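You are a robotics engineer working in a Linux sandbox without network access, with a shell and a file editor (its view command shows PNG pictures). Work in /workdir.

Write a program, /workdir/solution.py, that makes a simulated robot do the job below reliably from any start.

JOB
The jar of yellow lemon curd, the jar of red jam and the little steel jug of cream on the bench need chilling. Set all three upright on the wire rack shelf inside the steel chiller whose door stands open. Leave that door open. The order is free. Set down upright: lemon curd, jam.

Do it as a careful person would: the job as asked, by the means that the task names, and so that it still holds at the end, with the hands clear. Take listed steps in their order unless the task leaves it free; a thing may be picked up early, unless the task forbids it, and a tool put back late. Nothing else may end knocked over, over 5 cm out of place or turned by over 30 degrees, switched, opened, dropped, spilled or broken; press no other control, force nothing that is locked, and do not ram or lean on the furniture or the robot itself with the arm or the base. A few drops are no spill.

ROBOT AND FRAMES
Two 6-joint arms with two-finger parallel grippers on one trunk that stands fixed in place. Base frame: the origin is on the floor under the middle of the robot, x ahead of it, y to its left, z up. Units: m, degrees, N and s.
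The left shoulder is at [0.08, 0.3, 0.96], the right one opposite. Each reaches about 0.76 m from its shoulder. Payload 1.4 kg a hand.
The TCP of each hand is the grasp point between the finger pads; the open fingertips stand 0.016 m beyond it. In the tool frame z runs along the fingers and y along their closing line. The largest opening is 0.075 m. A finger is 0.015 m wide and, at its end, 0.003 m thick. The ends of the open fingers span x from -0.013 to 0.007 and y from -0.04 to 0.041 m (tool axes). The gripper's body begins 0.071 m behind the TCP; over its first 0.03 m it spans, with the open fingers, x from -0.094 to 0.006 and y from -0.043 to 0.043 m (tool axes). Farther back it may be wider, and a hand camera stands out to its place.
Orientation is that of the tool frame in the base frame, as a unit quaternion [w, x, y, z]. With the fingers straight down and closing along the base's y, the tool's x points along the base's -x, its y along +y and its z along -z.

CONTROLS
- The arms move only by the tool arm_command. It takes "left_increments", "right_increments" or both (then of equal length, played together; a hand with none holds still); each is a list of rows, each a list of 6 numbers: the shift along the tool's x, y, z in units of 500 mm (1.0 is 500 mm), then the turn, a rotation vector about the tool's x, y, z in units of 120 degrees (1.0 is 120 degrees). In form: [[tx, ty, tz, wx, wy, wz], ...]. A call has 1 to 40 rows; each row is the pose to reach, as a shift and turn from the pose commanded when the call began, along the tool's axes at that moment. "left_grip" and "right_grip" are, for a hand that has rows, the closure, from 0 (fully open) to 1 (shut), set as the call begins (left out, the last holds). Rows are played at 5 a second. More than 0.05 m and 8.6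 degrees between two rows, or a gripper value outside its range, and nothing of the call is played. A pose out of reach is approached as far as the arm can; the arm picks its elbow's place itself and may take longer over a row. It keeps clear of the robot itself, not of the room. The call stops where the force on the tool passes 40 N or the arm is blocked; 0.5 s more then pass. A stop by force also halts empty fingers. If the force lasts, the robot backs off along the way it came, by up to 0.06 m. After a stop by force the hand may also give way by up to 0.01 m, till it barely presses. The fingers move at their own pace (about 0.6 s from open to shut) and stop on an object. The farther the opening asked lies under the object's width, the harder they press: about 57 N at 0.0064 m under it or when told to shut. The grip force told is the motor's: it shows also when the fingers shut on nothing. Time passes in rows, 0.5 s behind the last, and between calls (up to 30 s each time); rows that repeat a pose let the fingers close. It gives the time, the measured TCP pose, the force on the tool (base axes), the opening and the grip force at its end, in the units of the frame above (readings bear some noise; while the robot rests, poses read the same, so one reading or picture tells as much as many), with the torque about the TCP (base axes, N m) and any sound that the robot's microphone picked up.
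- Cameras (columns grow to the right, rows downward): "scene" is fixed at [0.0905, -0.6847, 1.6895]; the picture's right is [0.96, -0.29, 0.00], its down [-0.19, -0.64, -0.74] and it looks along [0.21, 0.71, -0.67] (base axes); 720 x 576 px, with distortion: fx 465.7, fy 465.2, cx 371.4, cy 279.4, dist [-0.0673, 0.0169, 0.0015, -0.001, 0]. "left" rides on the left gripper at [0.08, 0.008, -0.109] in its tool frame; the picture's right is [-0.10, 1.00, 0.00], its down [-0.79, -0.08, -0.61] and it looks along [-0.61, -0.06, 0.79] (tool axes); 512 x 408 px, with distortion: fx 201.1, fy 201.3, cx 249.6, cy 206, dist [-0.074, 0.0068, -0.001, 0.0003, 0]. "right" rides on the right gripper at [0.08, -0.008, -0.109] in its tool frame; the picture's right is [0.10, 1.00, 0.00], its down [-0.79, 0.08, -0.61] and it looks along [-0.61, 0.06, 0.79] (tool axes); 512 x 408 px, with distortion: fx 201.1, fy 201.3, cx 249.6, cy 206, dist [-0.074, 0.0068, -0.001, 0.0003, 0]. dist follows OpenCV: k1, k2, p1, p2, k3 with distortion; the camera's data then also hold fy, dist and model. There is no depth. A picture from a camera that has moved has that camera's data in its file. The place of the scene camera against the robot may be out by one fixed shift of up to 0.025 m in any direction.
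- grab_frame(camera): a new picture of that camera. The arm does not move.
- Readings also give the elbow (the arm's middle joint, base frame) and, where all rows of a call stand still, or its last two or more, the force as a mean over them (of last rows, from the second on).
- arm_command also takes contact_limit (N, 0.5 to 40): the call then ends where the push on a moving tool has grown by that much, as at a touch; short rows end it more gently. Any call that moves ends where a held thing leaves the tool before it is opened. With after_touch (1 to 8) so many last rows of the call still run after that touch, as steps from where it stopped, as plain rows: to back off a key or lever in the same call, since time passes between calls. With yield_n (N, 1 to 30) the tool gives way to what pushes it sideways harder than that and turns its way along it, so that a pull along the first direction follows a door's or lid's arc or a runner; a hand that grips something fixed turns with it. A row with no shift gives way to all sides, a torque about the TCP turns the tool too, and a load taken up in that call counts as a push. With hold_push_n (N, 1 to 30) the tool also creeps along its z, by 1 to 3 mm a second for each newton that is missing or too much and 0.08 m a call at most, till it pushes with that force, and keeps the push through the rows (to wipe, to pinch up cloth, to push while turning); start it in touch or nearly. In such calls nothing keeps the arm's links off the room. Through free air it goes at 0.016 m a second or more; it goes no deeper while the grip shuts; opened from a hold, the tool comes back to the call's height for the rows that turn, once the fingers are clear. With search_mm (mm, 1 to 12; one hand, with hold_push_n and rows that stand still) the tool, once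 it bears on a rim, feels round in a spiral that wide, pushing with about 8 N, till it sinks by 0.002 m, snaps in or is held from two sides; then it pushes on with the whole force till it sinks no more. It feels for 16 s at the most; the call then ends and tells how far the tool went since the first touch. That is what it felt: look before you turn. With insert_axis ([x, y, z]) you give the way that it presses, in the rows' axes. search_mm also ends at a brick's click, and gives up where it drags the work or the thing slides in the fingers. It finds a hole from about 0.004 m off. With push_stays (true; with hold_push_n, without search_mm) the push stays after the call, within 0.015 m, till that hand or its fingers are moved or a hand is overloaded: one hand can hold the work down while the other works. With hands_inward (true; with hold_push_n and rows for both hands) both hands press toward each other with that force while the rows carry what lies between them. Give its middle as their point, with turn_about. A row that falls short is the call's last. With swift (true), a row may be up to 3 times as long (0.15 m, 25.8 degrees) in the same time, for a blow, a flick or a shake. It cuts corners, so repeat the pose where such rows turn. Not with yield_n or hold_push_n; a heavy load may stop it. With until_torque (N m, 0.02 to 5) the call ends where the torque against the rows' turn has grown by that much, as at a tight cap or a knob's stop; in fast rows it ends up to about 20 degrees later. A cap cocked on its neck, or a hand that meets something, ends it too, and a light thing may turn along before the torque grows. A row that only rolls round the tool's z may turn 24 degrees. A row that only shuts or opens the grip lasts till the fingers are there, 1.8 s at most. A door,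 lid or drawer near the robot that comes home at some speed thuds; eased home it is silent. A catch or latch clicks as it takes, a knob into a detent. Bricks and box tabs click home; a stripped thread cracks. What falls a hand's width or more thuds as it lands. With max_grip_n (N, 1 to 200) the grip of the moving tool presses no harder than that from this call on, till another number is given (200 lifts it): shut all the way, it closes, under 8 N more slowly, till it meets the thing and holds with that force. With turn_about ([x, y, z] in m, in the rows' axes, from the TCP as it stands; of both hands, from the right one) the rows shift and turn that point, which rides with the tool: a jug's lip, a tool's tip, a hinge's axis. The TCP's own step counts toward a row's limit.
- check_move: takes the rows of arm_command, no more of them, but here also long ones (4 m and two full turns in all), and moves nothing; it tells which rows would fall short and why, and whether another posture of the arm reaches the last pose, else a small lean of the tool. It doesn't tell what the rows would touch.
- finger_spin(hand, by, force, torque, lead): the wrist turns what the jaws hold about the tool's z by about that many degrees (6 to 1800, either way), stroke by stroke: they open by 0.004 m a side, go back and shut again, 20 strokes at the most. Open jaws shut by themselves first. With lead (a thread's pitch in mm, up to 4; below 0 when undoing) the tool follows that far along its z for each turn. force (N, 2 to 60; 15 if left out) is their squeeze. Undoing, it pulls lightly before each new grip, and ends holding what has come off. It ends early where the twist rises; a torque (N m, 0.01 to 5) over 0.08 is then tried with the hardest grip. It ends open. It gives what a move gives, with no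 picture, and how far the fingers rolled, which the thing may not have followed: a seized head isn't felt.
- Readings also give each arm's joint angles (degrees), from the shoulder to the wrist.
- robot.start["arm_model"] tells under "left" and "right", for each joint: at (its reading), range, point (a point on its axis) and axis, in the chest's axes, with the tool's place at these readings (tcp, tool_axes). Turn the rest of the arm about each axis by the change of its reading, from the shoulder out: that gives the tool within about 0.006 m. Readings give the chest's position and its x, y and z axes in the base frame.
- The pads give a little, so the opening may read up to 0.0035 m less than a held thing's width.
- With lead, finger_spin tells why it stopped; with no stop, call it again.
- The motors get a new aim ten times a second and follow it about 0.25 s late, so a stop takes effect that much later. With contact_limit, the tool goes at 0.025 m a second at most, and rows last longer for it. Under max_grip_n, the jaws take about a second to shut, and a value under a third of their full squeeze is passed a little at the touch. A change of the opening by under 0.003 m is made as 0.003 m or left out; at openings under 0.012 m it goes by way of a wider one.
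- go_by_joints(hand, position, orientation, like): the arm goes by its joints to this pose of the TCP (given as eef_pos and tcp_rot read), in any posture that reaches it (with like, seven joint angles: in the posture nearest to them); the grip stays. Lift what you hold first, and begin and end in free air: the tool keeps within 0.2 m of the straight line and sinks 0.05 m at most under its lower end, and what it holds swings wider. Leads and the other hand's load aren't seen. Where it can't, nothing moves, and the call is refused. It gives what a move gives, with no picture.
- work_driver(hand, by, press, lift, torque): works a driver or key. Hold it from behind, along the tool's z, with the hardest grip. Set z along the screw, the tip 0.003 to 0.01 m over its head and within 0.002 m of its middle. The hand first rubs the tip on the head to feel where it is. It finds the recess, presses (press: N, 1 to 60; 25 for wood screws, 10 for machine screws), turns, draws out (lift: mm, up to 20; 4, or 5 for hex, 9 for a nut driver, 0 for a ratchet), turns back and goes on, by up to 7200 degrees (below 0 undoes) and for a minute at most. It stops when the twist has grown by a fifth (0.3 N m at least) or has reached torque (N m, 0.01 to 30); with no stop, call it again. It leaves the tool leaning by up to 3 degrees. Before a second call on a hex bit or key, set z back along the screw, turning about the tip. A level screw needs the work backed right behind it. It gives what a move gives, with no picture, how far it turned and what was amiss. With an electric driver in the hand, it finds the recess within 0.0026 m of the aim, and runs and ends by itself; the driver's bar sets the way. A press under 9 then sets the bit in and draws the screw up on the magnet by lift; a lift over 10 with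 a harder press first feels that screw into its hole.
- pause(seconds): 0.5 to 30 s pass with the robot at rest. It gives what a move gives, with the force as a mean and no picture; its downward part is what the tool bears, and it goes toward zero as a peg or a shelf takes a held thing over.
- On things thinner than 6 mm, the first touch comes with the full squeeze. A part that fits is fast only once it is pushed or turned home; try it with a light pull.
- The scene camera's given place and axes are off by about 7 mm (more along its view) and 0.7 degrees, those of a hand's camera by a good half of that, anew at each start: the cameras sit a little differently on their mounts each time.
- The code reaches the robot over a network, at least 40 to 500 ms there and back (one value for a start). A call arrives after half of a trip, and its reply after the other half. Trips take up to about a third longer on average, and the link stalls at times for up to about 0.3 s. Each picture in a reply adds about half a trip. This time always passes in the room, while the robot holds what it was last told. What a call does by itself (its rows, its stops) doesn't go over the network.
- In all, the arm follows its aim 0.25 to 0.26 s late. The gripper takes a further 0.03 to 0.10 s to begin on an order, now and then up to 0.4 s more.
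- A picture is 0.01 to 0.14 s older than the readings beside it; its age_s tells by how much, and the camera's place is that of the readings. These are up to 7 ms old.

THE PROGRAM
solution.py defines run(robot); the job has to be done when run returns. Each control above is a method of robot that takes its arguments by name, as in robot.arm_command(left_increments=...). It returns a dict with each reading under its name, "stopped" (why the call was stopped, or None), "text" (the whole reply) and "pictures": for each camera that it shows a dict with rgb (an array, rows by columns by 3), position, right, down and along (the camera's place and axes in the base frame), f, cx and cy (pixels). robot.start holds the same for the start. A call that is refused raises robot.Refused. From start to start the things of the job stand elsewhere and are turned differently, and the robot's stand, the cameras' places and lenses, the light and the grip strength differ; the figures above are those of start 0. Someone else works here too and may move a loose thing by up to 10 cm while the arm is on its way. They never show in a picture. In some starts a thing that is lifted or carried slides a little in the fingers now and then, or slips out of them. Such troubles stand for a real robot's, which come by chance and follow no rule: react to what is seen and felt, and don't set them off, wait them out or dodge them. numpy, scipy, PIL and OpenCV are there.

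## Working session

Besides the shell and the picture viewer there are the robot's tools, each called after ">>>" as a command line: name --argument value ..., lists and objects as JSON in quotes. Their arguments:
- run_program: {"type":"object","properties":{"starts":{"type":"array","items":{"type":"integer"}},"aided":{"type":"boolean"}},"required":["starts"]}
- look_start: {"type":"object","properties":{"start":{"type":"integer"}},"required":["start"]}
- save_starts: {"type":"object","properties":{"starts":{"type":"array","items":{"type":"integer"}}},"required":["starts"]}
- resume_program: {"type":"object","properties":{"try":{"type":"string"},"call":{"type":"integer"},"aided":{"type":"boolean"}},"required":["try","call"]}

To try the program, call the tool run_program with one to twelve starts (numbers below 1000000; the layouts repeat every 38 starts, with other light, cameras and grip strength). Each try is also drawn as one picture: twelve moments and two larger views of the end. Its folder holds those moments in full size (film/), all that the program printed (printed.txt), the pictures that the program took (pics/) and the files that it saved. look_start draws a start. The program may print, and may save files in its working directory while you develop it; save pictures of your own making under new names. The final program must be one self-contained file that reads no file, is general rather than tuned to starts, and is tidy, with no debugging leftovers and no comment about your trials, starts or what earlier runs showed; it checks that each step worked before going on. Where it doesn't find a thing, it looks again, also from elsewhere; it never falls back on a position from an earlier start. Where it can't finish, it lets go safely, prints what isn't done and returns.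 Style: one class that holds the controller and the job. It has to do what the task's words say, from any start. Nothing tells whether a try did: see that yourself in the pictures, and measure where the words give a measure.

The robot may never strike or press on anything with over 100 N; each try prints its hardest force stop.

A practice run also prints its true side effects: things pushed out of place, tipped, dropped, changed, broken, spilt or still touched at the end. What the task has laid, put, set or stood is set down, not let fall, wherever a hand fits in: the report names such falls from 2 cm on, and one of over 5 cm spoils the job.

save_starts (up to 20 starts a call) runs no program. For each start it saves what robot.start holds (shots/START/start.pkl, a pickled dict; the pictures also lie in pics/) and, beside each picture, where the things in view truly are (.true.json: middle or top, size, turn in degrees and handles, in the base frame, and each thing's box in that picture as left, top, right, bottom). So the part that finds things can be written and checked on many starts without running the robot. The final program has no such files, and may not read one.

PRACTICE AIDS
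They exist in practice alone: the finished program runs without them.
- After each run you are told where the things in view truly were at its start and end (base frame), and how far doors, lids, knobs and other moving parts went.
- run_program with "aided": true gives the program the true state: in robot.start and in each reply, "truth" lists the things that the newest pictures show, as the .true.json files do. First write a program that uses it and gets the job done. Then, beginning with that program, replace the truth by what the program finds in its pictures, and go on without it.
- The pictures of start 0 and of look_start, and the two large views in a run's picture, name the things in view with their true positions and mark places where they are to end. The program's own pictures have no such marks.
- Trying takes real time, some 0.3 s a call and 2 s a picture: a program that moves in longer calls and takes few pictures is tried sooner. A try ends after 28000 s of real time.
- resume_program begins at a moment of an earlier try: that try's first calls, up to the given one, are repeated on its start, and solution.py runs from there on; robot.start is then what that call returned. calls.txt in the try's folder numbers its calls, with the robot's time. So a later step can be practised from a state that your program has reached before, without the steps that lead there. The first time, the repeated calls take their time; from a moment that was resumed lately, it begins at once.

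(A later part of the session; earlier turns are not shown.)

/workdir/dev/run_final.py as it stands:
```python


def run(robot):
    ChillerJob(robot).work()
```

>>> run_program --starts '[82,109,113,103]' --aided true

```text
start 82: the program ran to its end; ended at 471 s after 317 calls; force stops 0; side effects: none; picture: runs/042_start82/film.png
truly, at the start (base frame, m): little milk jug middle [0.495, -0.054, 0.93], turned 99.0 degrees; lemon curd jar middle [0.413, 0.072, 0.957], turned 135.0 degrees; strawberry jam jar middle [0.417, -0.227, 0.957], turned 165.0 degrees; left dough roll middle [0.4, -0.362, 0.92], turned 90.0 degrees; small dough roll tray middle [0.4, -0.412, 0.906], turned -90.0 degrees; right dough roll middle [0.4, -0.462, 0.92], turned 90.0 degrees; spare lids drawer middle [0.524, 0.23, 0.711], slid to 0.0 (shut 0.0, open 0.42); blast chiller door middle [0.196, 0.469, 1.105], turned to 90.0 degrees (shut 0.0, open 100.0); dough prover door middle [0.498, -0.351, 1.106], turned to 0.0 degrees (shut 0.0, open 100.0); prover water dish middle [0.59, -0.44, 0.968], turned 90.0 degrees; water jug middle [0.436, -0.697, 0.965], turned -130.0 degrees; bulk cupboard left door middle [0.378, -0.308, 0.501], turned to 0.0 degrees (shut 0.0, open 100.0)
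truly, at the end (base frame, m): little milk jug middle [0.515, -0.055, 0.93], turned 86.0 degrees; blast chiller shelf top [0.65, 0.24, 1.06], turned 90.0 degrees; lemon curd jar middle [0.555, 0.113, 1.117], turned 135.0 degrees; strawberry jam jar middle [0.556, 0.367, 1.117], turned -157.0 degrees; blast chiller door middle [0.196, 0.469, 1.105], turned to 90.0 degrees (shut 0.0, open 100.0); left dough roll middle [0.4, -0.362, 0.92], turned 90.0 degrees; dough prover door middle [0.498, -0.351, 1.106], turned to 0.0 degrees (shut 0.0, open 100.0); small dough roll tray middle [0.4, -0.412, 0.906], turned -90.0 degrees; right dough roll middle [0.4, -0.462, 0.92], turned 90.0 degrees; blast chiller switch middle [0.475, 0.07, 1.346], turned to 0.0 degrees (shut 0.0, open 24.0); prover water dish middle [0.59, -0.44, 0.968], turned 90.0 degrees; mint leaves drawer middle [0.128, 0.439, 1.462], slid to 0.0 (shut 0.0, open 0.115); sugar mint leaf middle [0.09, 0.458, 1.453], turned 3.0 degrees
truly, parts that move: spare lids drawer slides from 0 (shut) to 420 (open) mm: 0 at the start, 0 to 0 on the way, 0 at the end; blast chiller door turns from 0 (shut) to 100 (open) degrees: 90 at the start, 90 to 90 on the way, 90 at the end; dough prover door turns from 0 (shut) to 100 (open) degrees: 0 at the start, 0 to 0 on the way, 0 at the end; bulk cupboard left door turns from 0 (shut) to 100 (open) degrees: 0 at the start, 0 to 0 on the way, 0 at the end; blast chiller switch turns from 0 (shut) to 24 (open) degrees: 0 at the start, 0 to 0 on the way, 0 at the end; mint leaves drawer slides from 0 (shut) to 115 (open) mm: 0 at the start, 0 to 0 on the way, 0 at the end; dough prover switch turns from 0 (shut) to 24 (open) degrees: 0 at the start, 0 to 0 on the way, 0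 at the end
150 TEXT put and): the held thing left the tool; the comma (-64 -444 1036) []
Trouble: the jam slipped out of the fingers.
155 MOVED strawberry jam jar (-3 9 0) tilt 0 survey
175 close jam (8 -3 0)  
197 TEXT put and): the held thing left the tool; the comma (-65 -432 1035) []
Trouble: the jam slipped out of the fingers.
201 MOVED strawberry jam jar (0 27 0) tilt 0 survey
223 close jam (8 -2 0)  
310 PLAN jug l 1.71 TIPS(-8 -301) h-6 p29 -> RELAY (-282) h6
Trouble: the fingers did not close properly on the jug.
358 MOVED little milk jug (20 -1 0) tilt 0 survey
383 PLAN jug r 12.85 TIPS(10 -302) h-6 p29 -> RELAY (-330) h24
Trouble: the fingers have no room to take the jug.
412 PLAN jug r 13.09 TIPS(10 -304) h-6 p29 -> RELAY (-330) h24
Trouble: the fingers have no room to take the jug.
440 PLAN jug r 13.20 TIPS(10 -303) h-12 p29 -> RELAY (-327) h18
Trouble: the fingers have no room to take the jug.
Not done: the jug has not been seen to stand on the rack.
470 END cpu 150

start 109: the program ran to its end; ended at 414 s after 249 calls; force stops 0; side effects: none; picture: runs/042_start109/film.png
truly, at the start (base frame, m): little milk jug middle [0.602, 0.156, 0.93], turned 11.0 degrees; blast chiller shelf top [0.75, 0.44, 1.06], turned 90.0 degrees; lemon curd jar middle [0.513, 0.253, 0.957], turned 63.0 degrees; strawberry jam jar middle [0.515, -0.001, 0.957], turned 9.0 degrees; right dough roll middle [0.5, -0.258, 0.92], turned 90.0 degrees; small dough roll tray middle [0.5, -0.208, 0.906], turned -90.0 degrees; left dough roll middle [0.5, -0.158, 0.92], turned 90.0 degrees; water jug middle [0.536, -0.497, 0.965], turned -130.0 degrees; spare lids drawer middle [0.624, 0.43, 0.711], slid to 0.0 (shut 0.0, open 0.42); prover water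 dish middle [0.69, -0.24, 0.968], turned 90.0 degrees; dough prover door middle [0.598, -0.151, 1.106], turned to 0.0 degrees (shut 0.0, open 100.0); blast chiller door middle [0.296, 0.669, 1.105], turned to 90.0 degrees (shut 0.0, open 100.0)
truly, at the end (base frame, m): little milk jug middle [0.621, 0.159, 0.93], turned 12.0 degrees; blast chiller shelf top [0.75, 0.44, 1.06], turned 90.0 degrees; lemon curd jar middle [0.652, 0.566, 1.117], turned 61.0 degrees; strawberry jam jar middle [0.658, 0.311, 1.117], turned 8.0 degrees; right dough roll middle [0.5, -0.258, 0.92], turned 90.0 degrees; small dough roll tray middle [0.5, -0.208, 0.906], turned -90.0 degrees; left dough roll middle [0.5, -0.158, 0.92], turned 90.0 degrees; dough prover door middle [0.598, -0.151, 1.106], turned to 0.0 degrees (shut 0.0, open 100.0); blast chiller door middle [0.296, 0.669, 1.105], turned to 90.0 degrees (shut 0.0, open 100.0); water jug middle [0.536, -0.497, 0.965], turned -130.0 degrees; blast chiller switch middle [0.575, 0.27, 1.346], turned to 0.0 degrees (shut 0.0, open 24.0)
truly, parts that move: spare lids drawer slides from 0 (shut) to 420 (open) mm: 0 at the start, 0 to 0 on the way, 0 at the end; dough prover door turns from 0 (shut) to 100 (open) degrees: 0 at the start, 0 to 0 on the way, 0 at the end; blast chiller door turns from 0 (shut) to 100 (open) degrees: 90 at the start, 90 to 90 on the way, 90 at the end; blast chiller switch turns from 0 (shut) to 24 (open) degrees: 0 at the start, 0 to 0 on the way, 0 at the end; dough prover switch turns from 0 (shut) to 24 (open) degrees: 0 at the start, 0 to 0 on the way, 0 at the end; mint leaves drawer slides from 0 (shut) to 115 (open) mm: 0 at the start, 0 to 0 on the way, 0 at the end
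53 MOVED lemon curd jar (-11 95 0) tilt 0 approach
53 close lemon curd (12 -95 1)  
Trouble: the lemon curd is no longer where it was.
257 PLAN jug l 1.64 TIPS(-8 -291) h12 p29 -> RELAY (-290) h24
273 close jug (-1 1 -0) handle 115 
279 close jug (-2 0 -0) handle 115 
282 close jug (-2 -0 -0) handle 115 
Trouble: the fingers did not close properly on the jug.
307 MOVED little milk jug (19 3 0) tilt 0 survey
322 PLAN jug l 13.47 TIPS(7 -284) h6 p29 -> RELAY (-287) h18
Trouble: the fingers have no room to take the jug.
350 PLAN jug l 13.47 TIPS(7 -283) h6 p29 -> RELAY (-287) h18
Trouble: the fingers have no room to take the jug.
381 PLAN jug l 13.70 TIPS(7 -285) h6 p29 -> RELAY (-287) h18
Trouble: the fingers have no room to take the jug.
Not done: the jug has not been seen to stand on the rack.
411 END cpu 130

start 113: the program ran to its end; ended at 817 s after 495 calls; force stops 0; side effects: none; picture: runs/042_start113/film.png
truly, at the start (base frame, m): little milk jug middle [0.507, -0.049, 0.93], turned 97.0 degrees; lemon curd jar middle [0.478, 0.06, 0.957], turned 37.0 degrees; strawberry jam jar middle [0.457, -0.173, 0.957], turned -164.0 degrees; left dough roll middle [0.45, -0.306, 0.92], turned 90.0 degrees; small dough roll tray middle [0.45, -0.356, 0.906], turned -90.0 degrees; right dough roll middle [0.45, -0.406, 0.92], turned 90.0 degrees; blast chiller door middle [0.246, 0.519, 1.105], turned to 90.0 degrees (shut 0.0, open 100.0); spare lids drawer middle [0.574, 0.28, 0.711], slid to 0.0 (shut 0.0, open 0.42); dough prover door middle [0.548, -0.301, 1.106], turned to 0.0 degrees (shut 0.0, open 100.0); prover water dish middle [0.64, -0.39, 0.968], turned 90.0 degrees; water jug middle [0.486, -0.647, 0.965], turned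 -130.0 degrees; bulk cupboard left door middle [0.428, -0.258, 0.501], turned to 0.0 degrees (shut 0.0, open 100.0)
truly, at the end (base frame, m): little milk jug middle [0.592, 0.292, 1.09], turned 170.0 degrees; lemon curd jar middle [0.604, 0.164, 1.117], turned 37.0 degrees; strawberry jam jar middle [0.601, 0.416, 1.117], turned -146.0 degrees; blast chiller door middle [0.246, 0.519, 1.105], turned to 90.0 degrees (shut 0.0, open 100.0); left dough roll middle [0.45, -0.306, 0.92], turned 90.0 degrees; small dough roll tray middle [0.45, -0.356, 0.906], turned -90.0 degrees; right dough roll middle [0.45, -0.406, 0.92], turned 90.0 degrees; dough prover door middle [0.548, -0.301, 1.106], turned to -0.0 degrees (shut 0.0, open 100.0); blast chiller switch middle [0.525, 0.12, 1.346], turned to 0.0 degrees (shut 0.0, open 24.0); mint leaves drawer middle [0.178, 0.489, 1.462], slid to 0.0 (shut 0.0, open 0.115)
truly, parts that move: blast chiller door turns from 0 (shut) to 100 (open) degrees: 90 at the start, 90 to 90 on the way, 90 at the end; spare lids drawer slides from 0 (shut) to 420 (open) mm: 0 at the start, 0 to 0 on the way, 0 at the end; dough prover door turns from 0 (shut) to 100 (open) degrees: 0 at the start, 0 to 0 on the way, -0 at the end; bulk cupboard left door turns from 0 (shut) to 100 (open) degrees: 0 at the start, 0 to 0 on the way, 0 at the end; blast chiller switch turns from 0 (shut) to 24 (open) degrees: 0 at the start, 0 to 0 on the way, 0 at the end; mint leaves drawer slides from 0 (shut) to 115 (open) mm: 0 at the start, 0 to 0 on the way, 0 at the end; dough prover switch turns from 0 (shut) to 24 (open) degrees: 0 at the start, 0 to 0 on the way, 0 at the end
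250 PLAN jug l 0.67 TIPS(-46 -357) h18 p29 -> RELAY (-304) h-42
Trouble: the fingers did not close properly on the jug.
303 MOVED little milk jug (6 2 0) tilt 0 survey
315 PLAN jug l 0.71 TIPS(-35 -354) h18 p26 -> RELAY (-304) h-42
361 TEXT pick 3 (left hand): the held thing left the tool;  (-60 -353 965) []
Trouble: the jug slipped out of the fingers.
371 MOVED little milk jug (-16 -9 0) tilt 0 survey
387 PLAN jug r 0.67 TIPS(-50 -365) h30 p29 -> RELAY (-377) h48
417 PLAN jug r 0.62 TIPS(-47 -363) h30 p29 -> RELAY (-377) h48
Trouble: the fingers did not close properly on the jug.
467 MOVED little milk jug (11 7 0) tilt 0 survey
482 PLAN jug r 0.71 TIPS(-36 -354) h24 p29 -> RELAY (-374) h36
Trouble: the fingers did not close properly on the jug.
531 MOVED little milk jug (5 3 0) tilt 0 survey
545 PLAN jug r 0.74 TIPS(-34 -353) h18 p29 -> RELAY (-372) h30
589 TEXT pick 3 (right hand): the held thing left the tool; (-56 -352 961) []
Trouble: the jug slipped out of the fingers.
600 MOVED little milk jug (-2 9 0) tilt 0 survey
618 PLAN jug r 0.49 (-16 -334) h-30 p35 -> RELAY (-320) h0
692 MOVED little milk jug (3 -1 -37) tilt 0 survey
815 END cpu 195

start 103: the program ran to its end; ended at 826 s after 585 calls; force stops 0; side effects: none; picture: runs/042_start103/film.png
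truly, at the start (base frame, m): little milk jug middle [0.454, -0.159, 0.93], turned -86.0 degrees; lemon curd jar middle [0.413, -0.003, 0.957], turned -106.0 degrees; strawberry jam jar middle [0.416, -0.266, 0.957], turned -168.0 degrees; left dough roll middle [0.4, -0.399, 0.92], turned 90.0 degrees; small dough roll tray middle [0.4, -0.449, 0.906], turned -90.0 degrees; right dough roll middle [0.4, -0.499, 0.92], turned 90.0 degrees; spare lids drawer middle [0.524, 0.23, 0.711], slid to 0.0 (shut 0.0, open 0.42); blast chiller door middle [0.196, 0.469, 1.105], turned to 90.0 degrees (shut 0.0, open 100.0); dough prover door middle [0.498, -0.351, 1.106], turned to 0.0 degrees (shut 0.0, open 100.0); prover water dish middle [0.59, -0.44, 0.968], turned 90.0 degrees; water jug middle [0.436, -0.697, 0.965], turned -130.0 degrees; bulk cupboard left door middle [0.378, -0.308, 0.501], turned to 0.0 degrees (shut 0.0, open 100.0)
truly, at the end (base frame, m): little milk jug middle [0.566, 0.235, 1.09], turned -24.0 degrees; lemon curd jar middle [0.55, 0.366, 1.117], turned -105.0 degrees; strawberry jam jar middle [0.552, 0.115, 1.117], turned -148.0 degrees; blast chiller door middle [0.196, 0.469, 1.105], turned to 90.0 degrees (shut 0.0, open 100.0); left dough roll middle [0.4, -0.399, 0.92], turned 90.0 degrees; dough prover door middle [0.498, -0.351, 1.106], turned to -0.0 degrees (shut 0.0, open 100.0); small dough roll tray middle [0.4, -0.449, 0.906], turned -90.0 degrees; right dough roll middle [0.4, -0.499, 0.92], turned 90.0 degrees; blast chiller switch middle [0.475, 0.07, 1.346], turned to 0.0 degrees (shut 0.0, open 24.0); prover water dish middle [0.59, -0.44, 0.968], turned 90.0 degrees; mint leaves drawer middle [0.128, 0.439, 1.462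], slid to 0.0 (shut 0.0, open 0.115); dough prover switch middle [0.505, -0.51, 1.346], turned to 0.0 degrees (shut 0.0, open 24.0)
truly, parts that move: spare lids drawer slides from 0 (shut) to 420 (open) mm: 0 at the start, 0 to 0 on the way, 0 at the end; blast chiller door turns from 0 (shut) to 100 (open) degrees: 90 at the start, 90 to 90 on the way, 90 at the end; dough prover door turns from 0 (shut) to 100 (open) degrees: 0 at the start, 0 to 0 on the way, -0 at the end; bulk cupboard left door turns from 0 (shut) to 100 (open) degrees: 0 at the start, 0 to 0 on the way, 0 at the end; mint leaves drawer slides from 0 (shut) to 115 (open) mm: 0 at the start, 0 to 0 on the way, 0 at the end; blast chiller switch turns from 0 (shut) to 24 (open) degrees: 0 at the start, 0 to 0 on the way, 0 at the end; dough prover switch turns from 0 (shut) to 24 (open) degrees: 0 at the start, 0 to 0 on the way, 0 at the end
131 MOVED strawberry jam jar (24 18 0) tilt 0 approach
131 close jam (-23 -16 1)  
Trouble: the jam is no longer where it was.
236 PLAN jug r 0.59 TIPS(-44 -376) h-30 p29 -> RELAY (-402) h6
Trouble: the fingers did not close properly on the jug.
276 MOVED little milk jug (12 -6 0) tilt 0 survey
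288 PLAN jug r 0.60 TIPS(-37 -387) h-18 p29 -> RELAY (-405) h12
Trouble: the fingers did not close properly on the jug.
340 PLAN jug r 0.61 TIPS(-35 -393) h-12 p29 -> RELAY (-407) h18
369 TEXT pick 2 (right hand): the held thing left the tool; (-37 -393 959) []
Trouble: the jug slipped out of the fingers.
377 MOVED little milk jug (0 -5 0) tilt 0 survey
394 PLAN jug r 0.60 TIPS(-35 -398) h-12 p29 -> RELAY (-405) h12
424 TEXT pick 2 (right hand): the held thing left the tool; (-38 -397 959) []
Trouble: the jug slipped out of the fingers.
434 MOVED little milk jug (0 -4 0) tilt 0 survey
452 PLAN jug r 0.59 TIPS(-38 -399) h-12 p29 -> RELAY (-405) h12
Trouble: the fingers did not close properly on the jug.
507 PLAN jug r 0.59 TIPS(-35 -403) h-6 p29 -> RELAY (-407) h18
Trouble: the jug slipped out of the fingers.
543 MOVED little milk jug (0 -4 0) tilt 0 survey
560 PLAN jug r 0.58 TIPS(-38 -404) h-12 p29 -> RELAY (-405) h12
590 TEXT pick 2 (right hand): the held thing left the tool; (-38 -406 959) []
Trouble: the jug slipped out of the fingers.
599 MOVED little milk jug (0 -4 0) tilt 0 survey
616 PLAN jug r 0.58 TIPS(-38 -408) h-12 p29 -> RELAY (-405) h12
646 TEXT pick 2 (right hand): the held thing left the tool; (-39 -410 958) []
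Trouble: the jug slipped out of the fingers.
654 MOVED little milk jug (0 -6 0) tilt 0 survey
667 PLAN jug r 0.59 TIPS(-35 -417) h-6 p29 -> RELAY (-407) h18
723 MOVED little milk jug (7 -2 -35) tilt 0 survey
825 END cpu 262
```

```bash
cd /workdir && wc -l src/*.py dev/run_final.py dev/tail.py && cat src/a_geometry.py
```

```text
  201 src/a_geometry.py
  197 src/b_vision.py
  169 src/c_things.py
  609 src/d_job.py
    4 dev/run_final.py
   83 dev/tail.py
 1263 total
"""Sets the lemon curd, the jam and the jug of cream upright on the rack of the open chiller.

Places are kept in the room frame: its origin lies on the floor under the middle of the
chiller's front, x runs into the chiller, y to the left and z up. A pose of a hand is
[x, y, z, heading, pitch, roll]; with all angles zero the fingers point level along x.
"""
from itertools import permutations, product
from types import SimpleNamespace

import cv2
import numpy as np
from scipy.ndimage import map_coordinates, maximum_filter, maximum_filter1d
from scipy.spatial.transform import Rotation

UP = np.array([0.0, 0.0, 1.0])
RISE = np.array([0.0, 0.0, 1.0, 0.0, 0.0, 0.0])

# The robot.
SIDE = {"left": 1, "right": -1}
OTHER = {"left": "right", "right": "left"}
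LEVEL_TOOL = np.array([[0.0, 0, 1], [0, 1, 0], [-1, 0, 0]])
JOINT_LOW = np.array([-145.0, -88, 14, -88, -88, -118])
JOINT_HIGH = np.array([145.0, 118, 175, 88, 88, 118])
UPPER_ARM, FOREARM = 0.264, 0.2522
FULL_OPENING = 0.075
PLATE = np.array([[[-0.12, -0.43, 0.0], [0.14, 0.43, 0.9]]])
MAST = np.array([[-0.055, 0.0, 0.04, 1.7]])
SHOULDERS = np.array([[0.06, 0.3, 0.067, 1.0], [0.06, -0.3, 0.067, 1.0]])

# The furniture, as boxes from corner to corner.
BENCH, BENCH_EDGE, MID_BENCH, RACK, CEILING = 0.90, -0.13, -0.08, 1.06, 1.29
FURNITURE = np.array([
    [[-0.133, -2.0, 0.0], [0.6, 0.31, BENCH]],  # bench top
    [[-0.165, -2.0, 0.0], [0.6, 0.31, 0.83]],  # cupboards with their handles
    [[0.0, -0.251, BENCH], [0.44, -0.22, 1.40]],  # chiller: sides, roof, floor, rack, switch, door
    [[0.0, 0.22, BENCH], [0.44, 0.251, 1.40]],
    [[0.0, -0.25, CEILING], [0.44, 0.25, 1.40]],
    [[0.0, -0.25, BENCH], [0.44, 0.25, 0.95]],
    [[0.012, -0.22, 1.052], [0.44, 0.22, RACK]],
    [[-0.02, -0.19, 1.32], [0.0, -0.15, 1.37]],
    [[-0.533, 0.214, 0.92], [-0.033, 0.31, CEILING]],
    [[-2.0, 0.30, 0.0], [0.6, 0.6, 2.0]],  # wall
    [[0.008, -0.84, BENCH], [0.5, -0.331, 1.40]],  # dough prover and its handle
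    [[-0.045, -0.81, 1.03], [0.01, -0.75, 1.28]],
])
SLOT_DEPTH, SLOT_SIDES = 0.072, np.array([0.125, 0.0, -0.125])

# The ways to hold a thing. A jar is wider than the fingers open, so it is held by its lid. The jug
# is held round its body or, where there is no room for that, nipped and moved to a better place.
# "short" is how far the grasp point stays off the thing's axis, "leeway" how far a handle may
# point from straight ahead and from straight back. Only a nearly level hand fits into the chiller.
BY_LID = SimpleNamespace(height=0.1, short=0.0, opening=FULL_OPENING, width=0.063, slack=0.0025, squeeze=60,
                         pitches=(2, 6, 20, 45, 75), rack_pitch=2, leeway=(np.inf, np.inf), risk=0.0)
BY_BODY = SimpleNamespace(height=0.038, short=0.005, opening=FULL_OPENING, width=0.048, slack=0.005, squeeze=15,
                          pitches=(11, 17, 28, 35, 45, 60, 85), rack_pitch=14, leeway=(72, 52), risk=0.0)
BY_TIPS = SimpleNamespace(height=0.039, short=0.024, opening=0.055, width=0.046, slack=0.005, squeeze=15,
                          pitches=(23, 26, 29), leeway=(128, 35), risk=0.3)

# The things. "walls" and "rims" give the outline that a camera sees.
JAR = SimpleNamespace(
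    radius=0.038, height=0.115, holds=(BY_LID,), steady_from=0.09, doubt=(0.01, 0.008, 0.006),
    walls=[(0.0325, 0.101, 0.0325, 0.114, 5), (0.0378, 0.01, 0.0378, 0.076, 6)],
    rims=[(0.0325, 0.115, True, 14), (0.0325, 0.099, False, 14), (0.036, 0.001, False, 6)])
JUG = SimpleNamespace(
    radius=0.027, height=0.06, holds=(BY_BODY, BY_TIPS), steady_from=0.0, doubt=(0.005, 0.004, 0.003),
    walls=[(0.0265, 0.004, 0.0229, 0.058, 10)],
    rims=[(0.0225, 0.06, True, 12), (0.0265, 0.0, False, 14)])
HANDLE = np.array([(0.027, 0.052), (0.039, 0.0515), (0.0435, 0.043), (0.042, 0.027), (0.036, 0.02), (0.029, 0.0178)])
SHAPES = {"lemon curd": JAR, "jam": JAR, "jug": JUG}
HEADINGS = np.arange(-90.0, 91.0, 6.0)
UNSAFE, MOST_TRIES, MOST_ROUNDS = 10.0, 12, 30


def turn(axes, degrees):
    return Rotation.from_euler(axes, degrees, degrees=True).as_matrix()


def lattice(*spans):
    return np.stack(np.meshgrid(*spans, indexing="ij"), -1)


def ahead(frame, lead):
    """The place and axes that lie off a frame by the lead, a shift and a turn in the frame's own axes."""
    return frame[0] + frame[1] @ lead[0], frame[1] @ lead[1]


def tool_axes(poses):
    return turn("ZXY", poses[..., [3, 5, 4]]) @ LEVEL_TOOL


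def make_poses(places, heading, pitch):
    """Poses without roll; the arguments are broadcast against each other."""
    return np.stack(np.broadcast_arrays(*np.moveaxis(places, -1, 0), heading, pitch, 0.0), -1)


def backed_off(poses, distance):
    """The poses from which the fingers slide straight onto a thing, or off it."""
    heading, slope = np.radians(poses[..., 3]), np.radians(np.clip(1.3 * (poses[..., 4] - 20), 0, 90))
    way = np.stack([np.cos(slope) * np.cos(heading), np.cos(slope) * np.sin(heading), -np.sin(slope)], -1)
    return poses - distance * np.concatenate([way, 0 * way], -1)


def grip_poses(hold, feet, heading, pitch):
    """The poses in which a hand holds a thing that stands at these feet."""
    return backed_off(make_poses(feet + hold.height * UP, heading, pitch), hold.short)


def foot_under(hold, poses):
    return backed_off(poses, -hold.short)[..., :3] - hold.height * UP


def path_length(steps):
    return np.maximum(np.linalg.norm(steps[..., :3], axis=-1), np.linalg.norm(steps[..., 3:], axis=-1) / 200)


def subdivide(nodes, step):
    """Poses at most a step apart along the nodes, without the first."""
    return np.concatenate([np.linspace(a, b, int(path_length(b - a) / step) + 2)[1:] for a, b in zip(nodes, nodes[1:])])


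def hand_balls(hand, opening):
    """Balls [x, y, z, radius] in the tool frame that cover the camera on its stalk, and the gripper."""
    side, half = 0.008 * SIDE[hand], opening / 2
    camera = [(x, side, -0.12, 0.01) for x in (0.015, 0.04, 0.062)] + [(0.089, side, -0.121, 0.02)]
    gripper = [(-0.0435, 0, z, 0.032) for z in (-0.105, -0.14, -0.175)]
    gripper += [(x, y, -0.079, 0.014) for x in (-0.008, -0.044, -0.08) for y in (-0.029, 0, 0.029)]
    for sign in (-1, 1):
        finger = [(-0.002, -0.002, 0.01, 0.006), (-0.003, -0.002, 0.002, 0.007), (-0.004, -0.001, -0.006, 0.008),
                  (-0.008, 0.003, -0.028, 0.012), (-0.034, 0.005, -0.036, 0.011)]
        gripper += [(x, sign * (half + y), z, radius) for x, y, z, radius in finger]
        gripper += [(x, sign * (half + 0.012), -0.057, 0.014) for x in (-0.008, -0.032, -0.056, -0.08)]
    return np.array(camera + gripper)


def load_balls(shape):
    """Balls that cover a held thing, about its foot."""
    ring = [(np.cos(angle), np.sin(angle)) for angle in np.arange(8) * np.pi / 4]
    return np.array([(0.025 * x, 0.025 * y, 0.015, 0.015) for x, y in ring] + [(0, 0, shape.height - 0.03, 0.04)])


def arm_posture(hand, position, axes):
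    """For tool poses in the base frame: how far the arm is from its limits, and balls that cover it."""
    fingers = axes[:, :, 2]
    wrist = position - 0.1666 * fingers - 0.0435 * axes[:, :, 0]
    foot = np.array([0.06, 0.3 * SIDE[hand], 0.96])
    swing = np.arctan2(wrist[:, 1] - foot[1], wrist[:, 0] - foot[0])
    out = np.stack([np.cos(swing), np.sin(swing), 0 * swing], 1)

    def along(angle):
        return np.sin(angle)[:, None] * out + np.cos(angle)[:, None] * UP

    slope = np.arctan2((fingers * out).sum(1), fingers[:, 2]) % (2 * np.pi)
    wag = np.arcsin(np.clip((fingers * np.cross(UP, out)).sum(1), -1, 1))
    wag_axis = along(slope + np.pi / 2)
    roll = np.arctan2((np.cross(wag_axis, axes[:, :, 0]) * fingers).sum(1), (wag_axis * axes[:, :, 0]).sum(1))
    shoulder, bend = foot + 0.02 * out, wrist - 0.0739 * along(slope)
    reach, rise = ((bend - shoulder) * out).sum(1), bend[:, 2] - shoulder[:, 2]
    span = np.hypot(reach, rise)
    fold = np.arccos(np.clip((span ** 2 - UPPER_ARM ** 2 - FOREARM ** 2) / (2 * UPPER_ARM * FOREARM), -1, 1))
    lift = np.arctan2(reach, rise) - np.arctan2(FOREARM * np.sin(fold), UPPER_ARM + FOREARM * np.cos(fold))
    fold = fold + np.radians(13.76)
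    joints = np.degrees(np.stack([swing, lift, fold, slope - lift - fold, wag, roll], 1))
    slack = 0.003 * np.minimum(joints - JOINT_LOW, JOINT_HIGH - joints).min(1)
    slack = np.minimum(slack, 1.5 * (UPPER_ARM + FOREARM - span))
    elbow = shoulder + UPPER_ARM * along(lift)
    knuckle = bend - 0.245 * along(lift + fold)
    centres = [shoulder + t * (elbow - shoulder) for t in (0.3, 0.55, 0.8, 1)]
    centres += [knuckle + t * (bend - knuckle) for t in (0, 0.25, 0.5, 0.75, 1)]
    centres += [wrist - 0.05 * wag_axis, wrist - 0.072 * wag_axis, (wrist + bend) / 2 - 0.04 * wag_axis]
    radii = np.array([0.042, 0.042, 0.047, 0.06, 0.06, 0.042, 0.042, 0.044, 0.046, 0.034, 0.034, 0.03])
    return slack, np.stack(centres, 1), radii


def box_distance(points, boxes):
    """Distance to the nearest box, negative inside it."""
    nearest = np.full(points.shape[:-1], np.inf, np.float32)
    x, y, z = np.moveaxis(points, -1, 0).astype(np.float32)
    for low, high in np.asarray(boxes, np.float32):
        gaps = np.array([np.maximum(a - along, along - b) for along, a, b in zip((x, y, z), low, high)])
        nearest = np.minimum(nearest, np.sqrt((np.maximum(gaps, 0) ** 2).sum(0)) + np.minimum(gaps.max(0), 0))
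    return nearest


def post_distance(points, posts):
    """Distance to the nearest upright cylinder [x, y, radius, top], negative inside it."""
    nearest = np.full(points.shape[:-1], np.inf)
    for x, y, radius, top in posts:
        beside, above = np.hypot(points[..., 0] - x, points[..., 1] - y) - radius, points[..., 2] - top
        outside = np.hypot(np.maximum(beside, 0), np.maximum(above, 0))
        nearest = np.minimum(nearest, outside + np.minimum(np.maximum(beside, above), 0))
    return nearest


def tightness(gaps, margin):
    return (np.maximum(1 - gaps / margin, 0) ** 2).sum(-1)


def handle_risk(hold, angle):
    """How much a handle at this angle from the hand's heading is in the way of the fingers."""
    angle = np.abs((angle + 180) % 360 - 180)
    return np.minimum(angle / hold.leeway[0], (180 - angle) / hold.leeway[1]) ** 6
```

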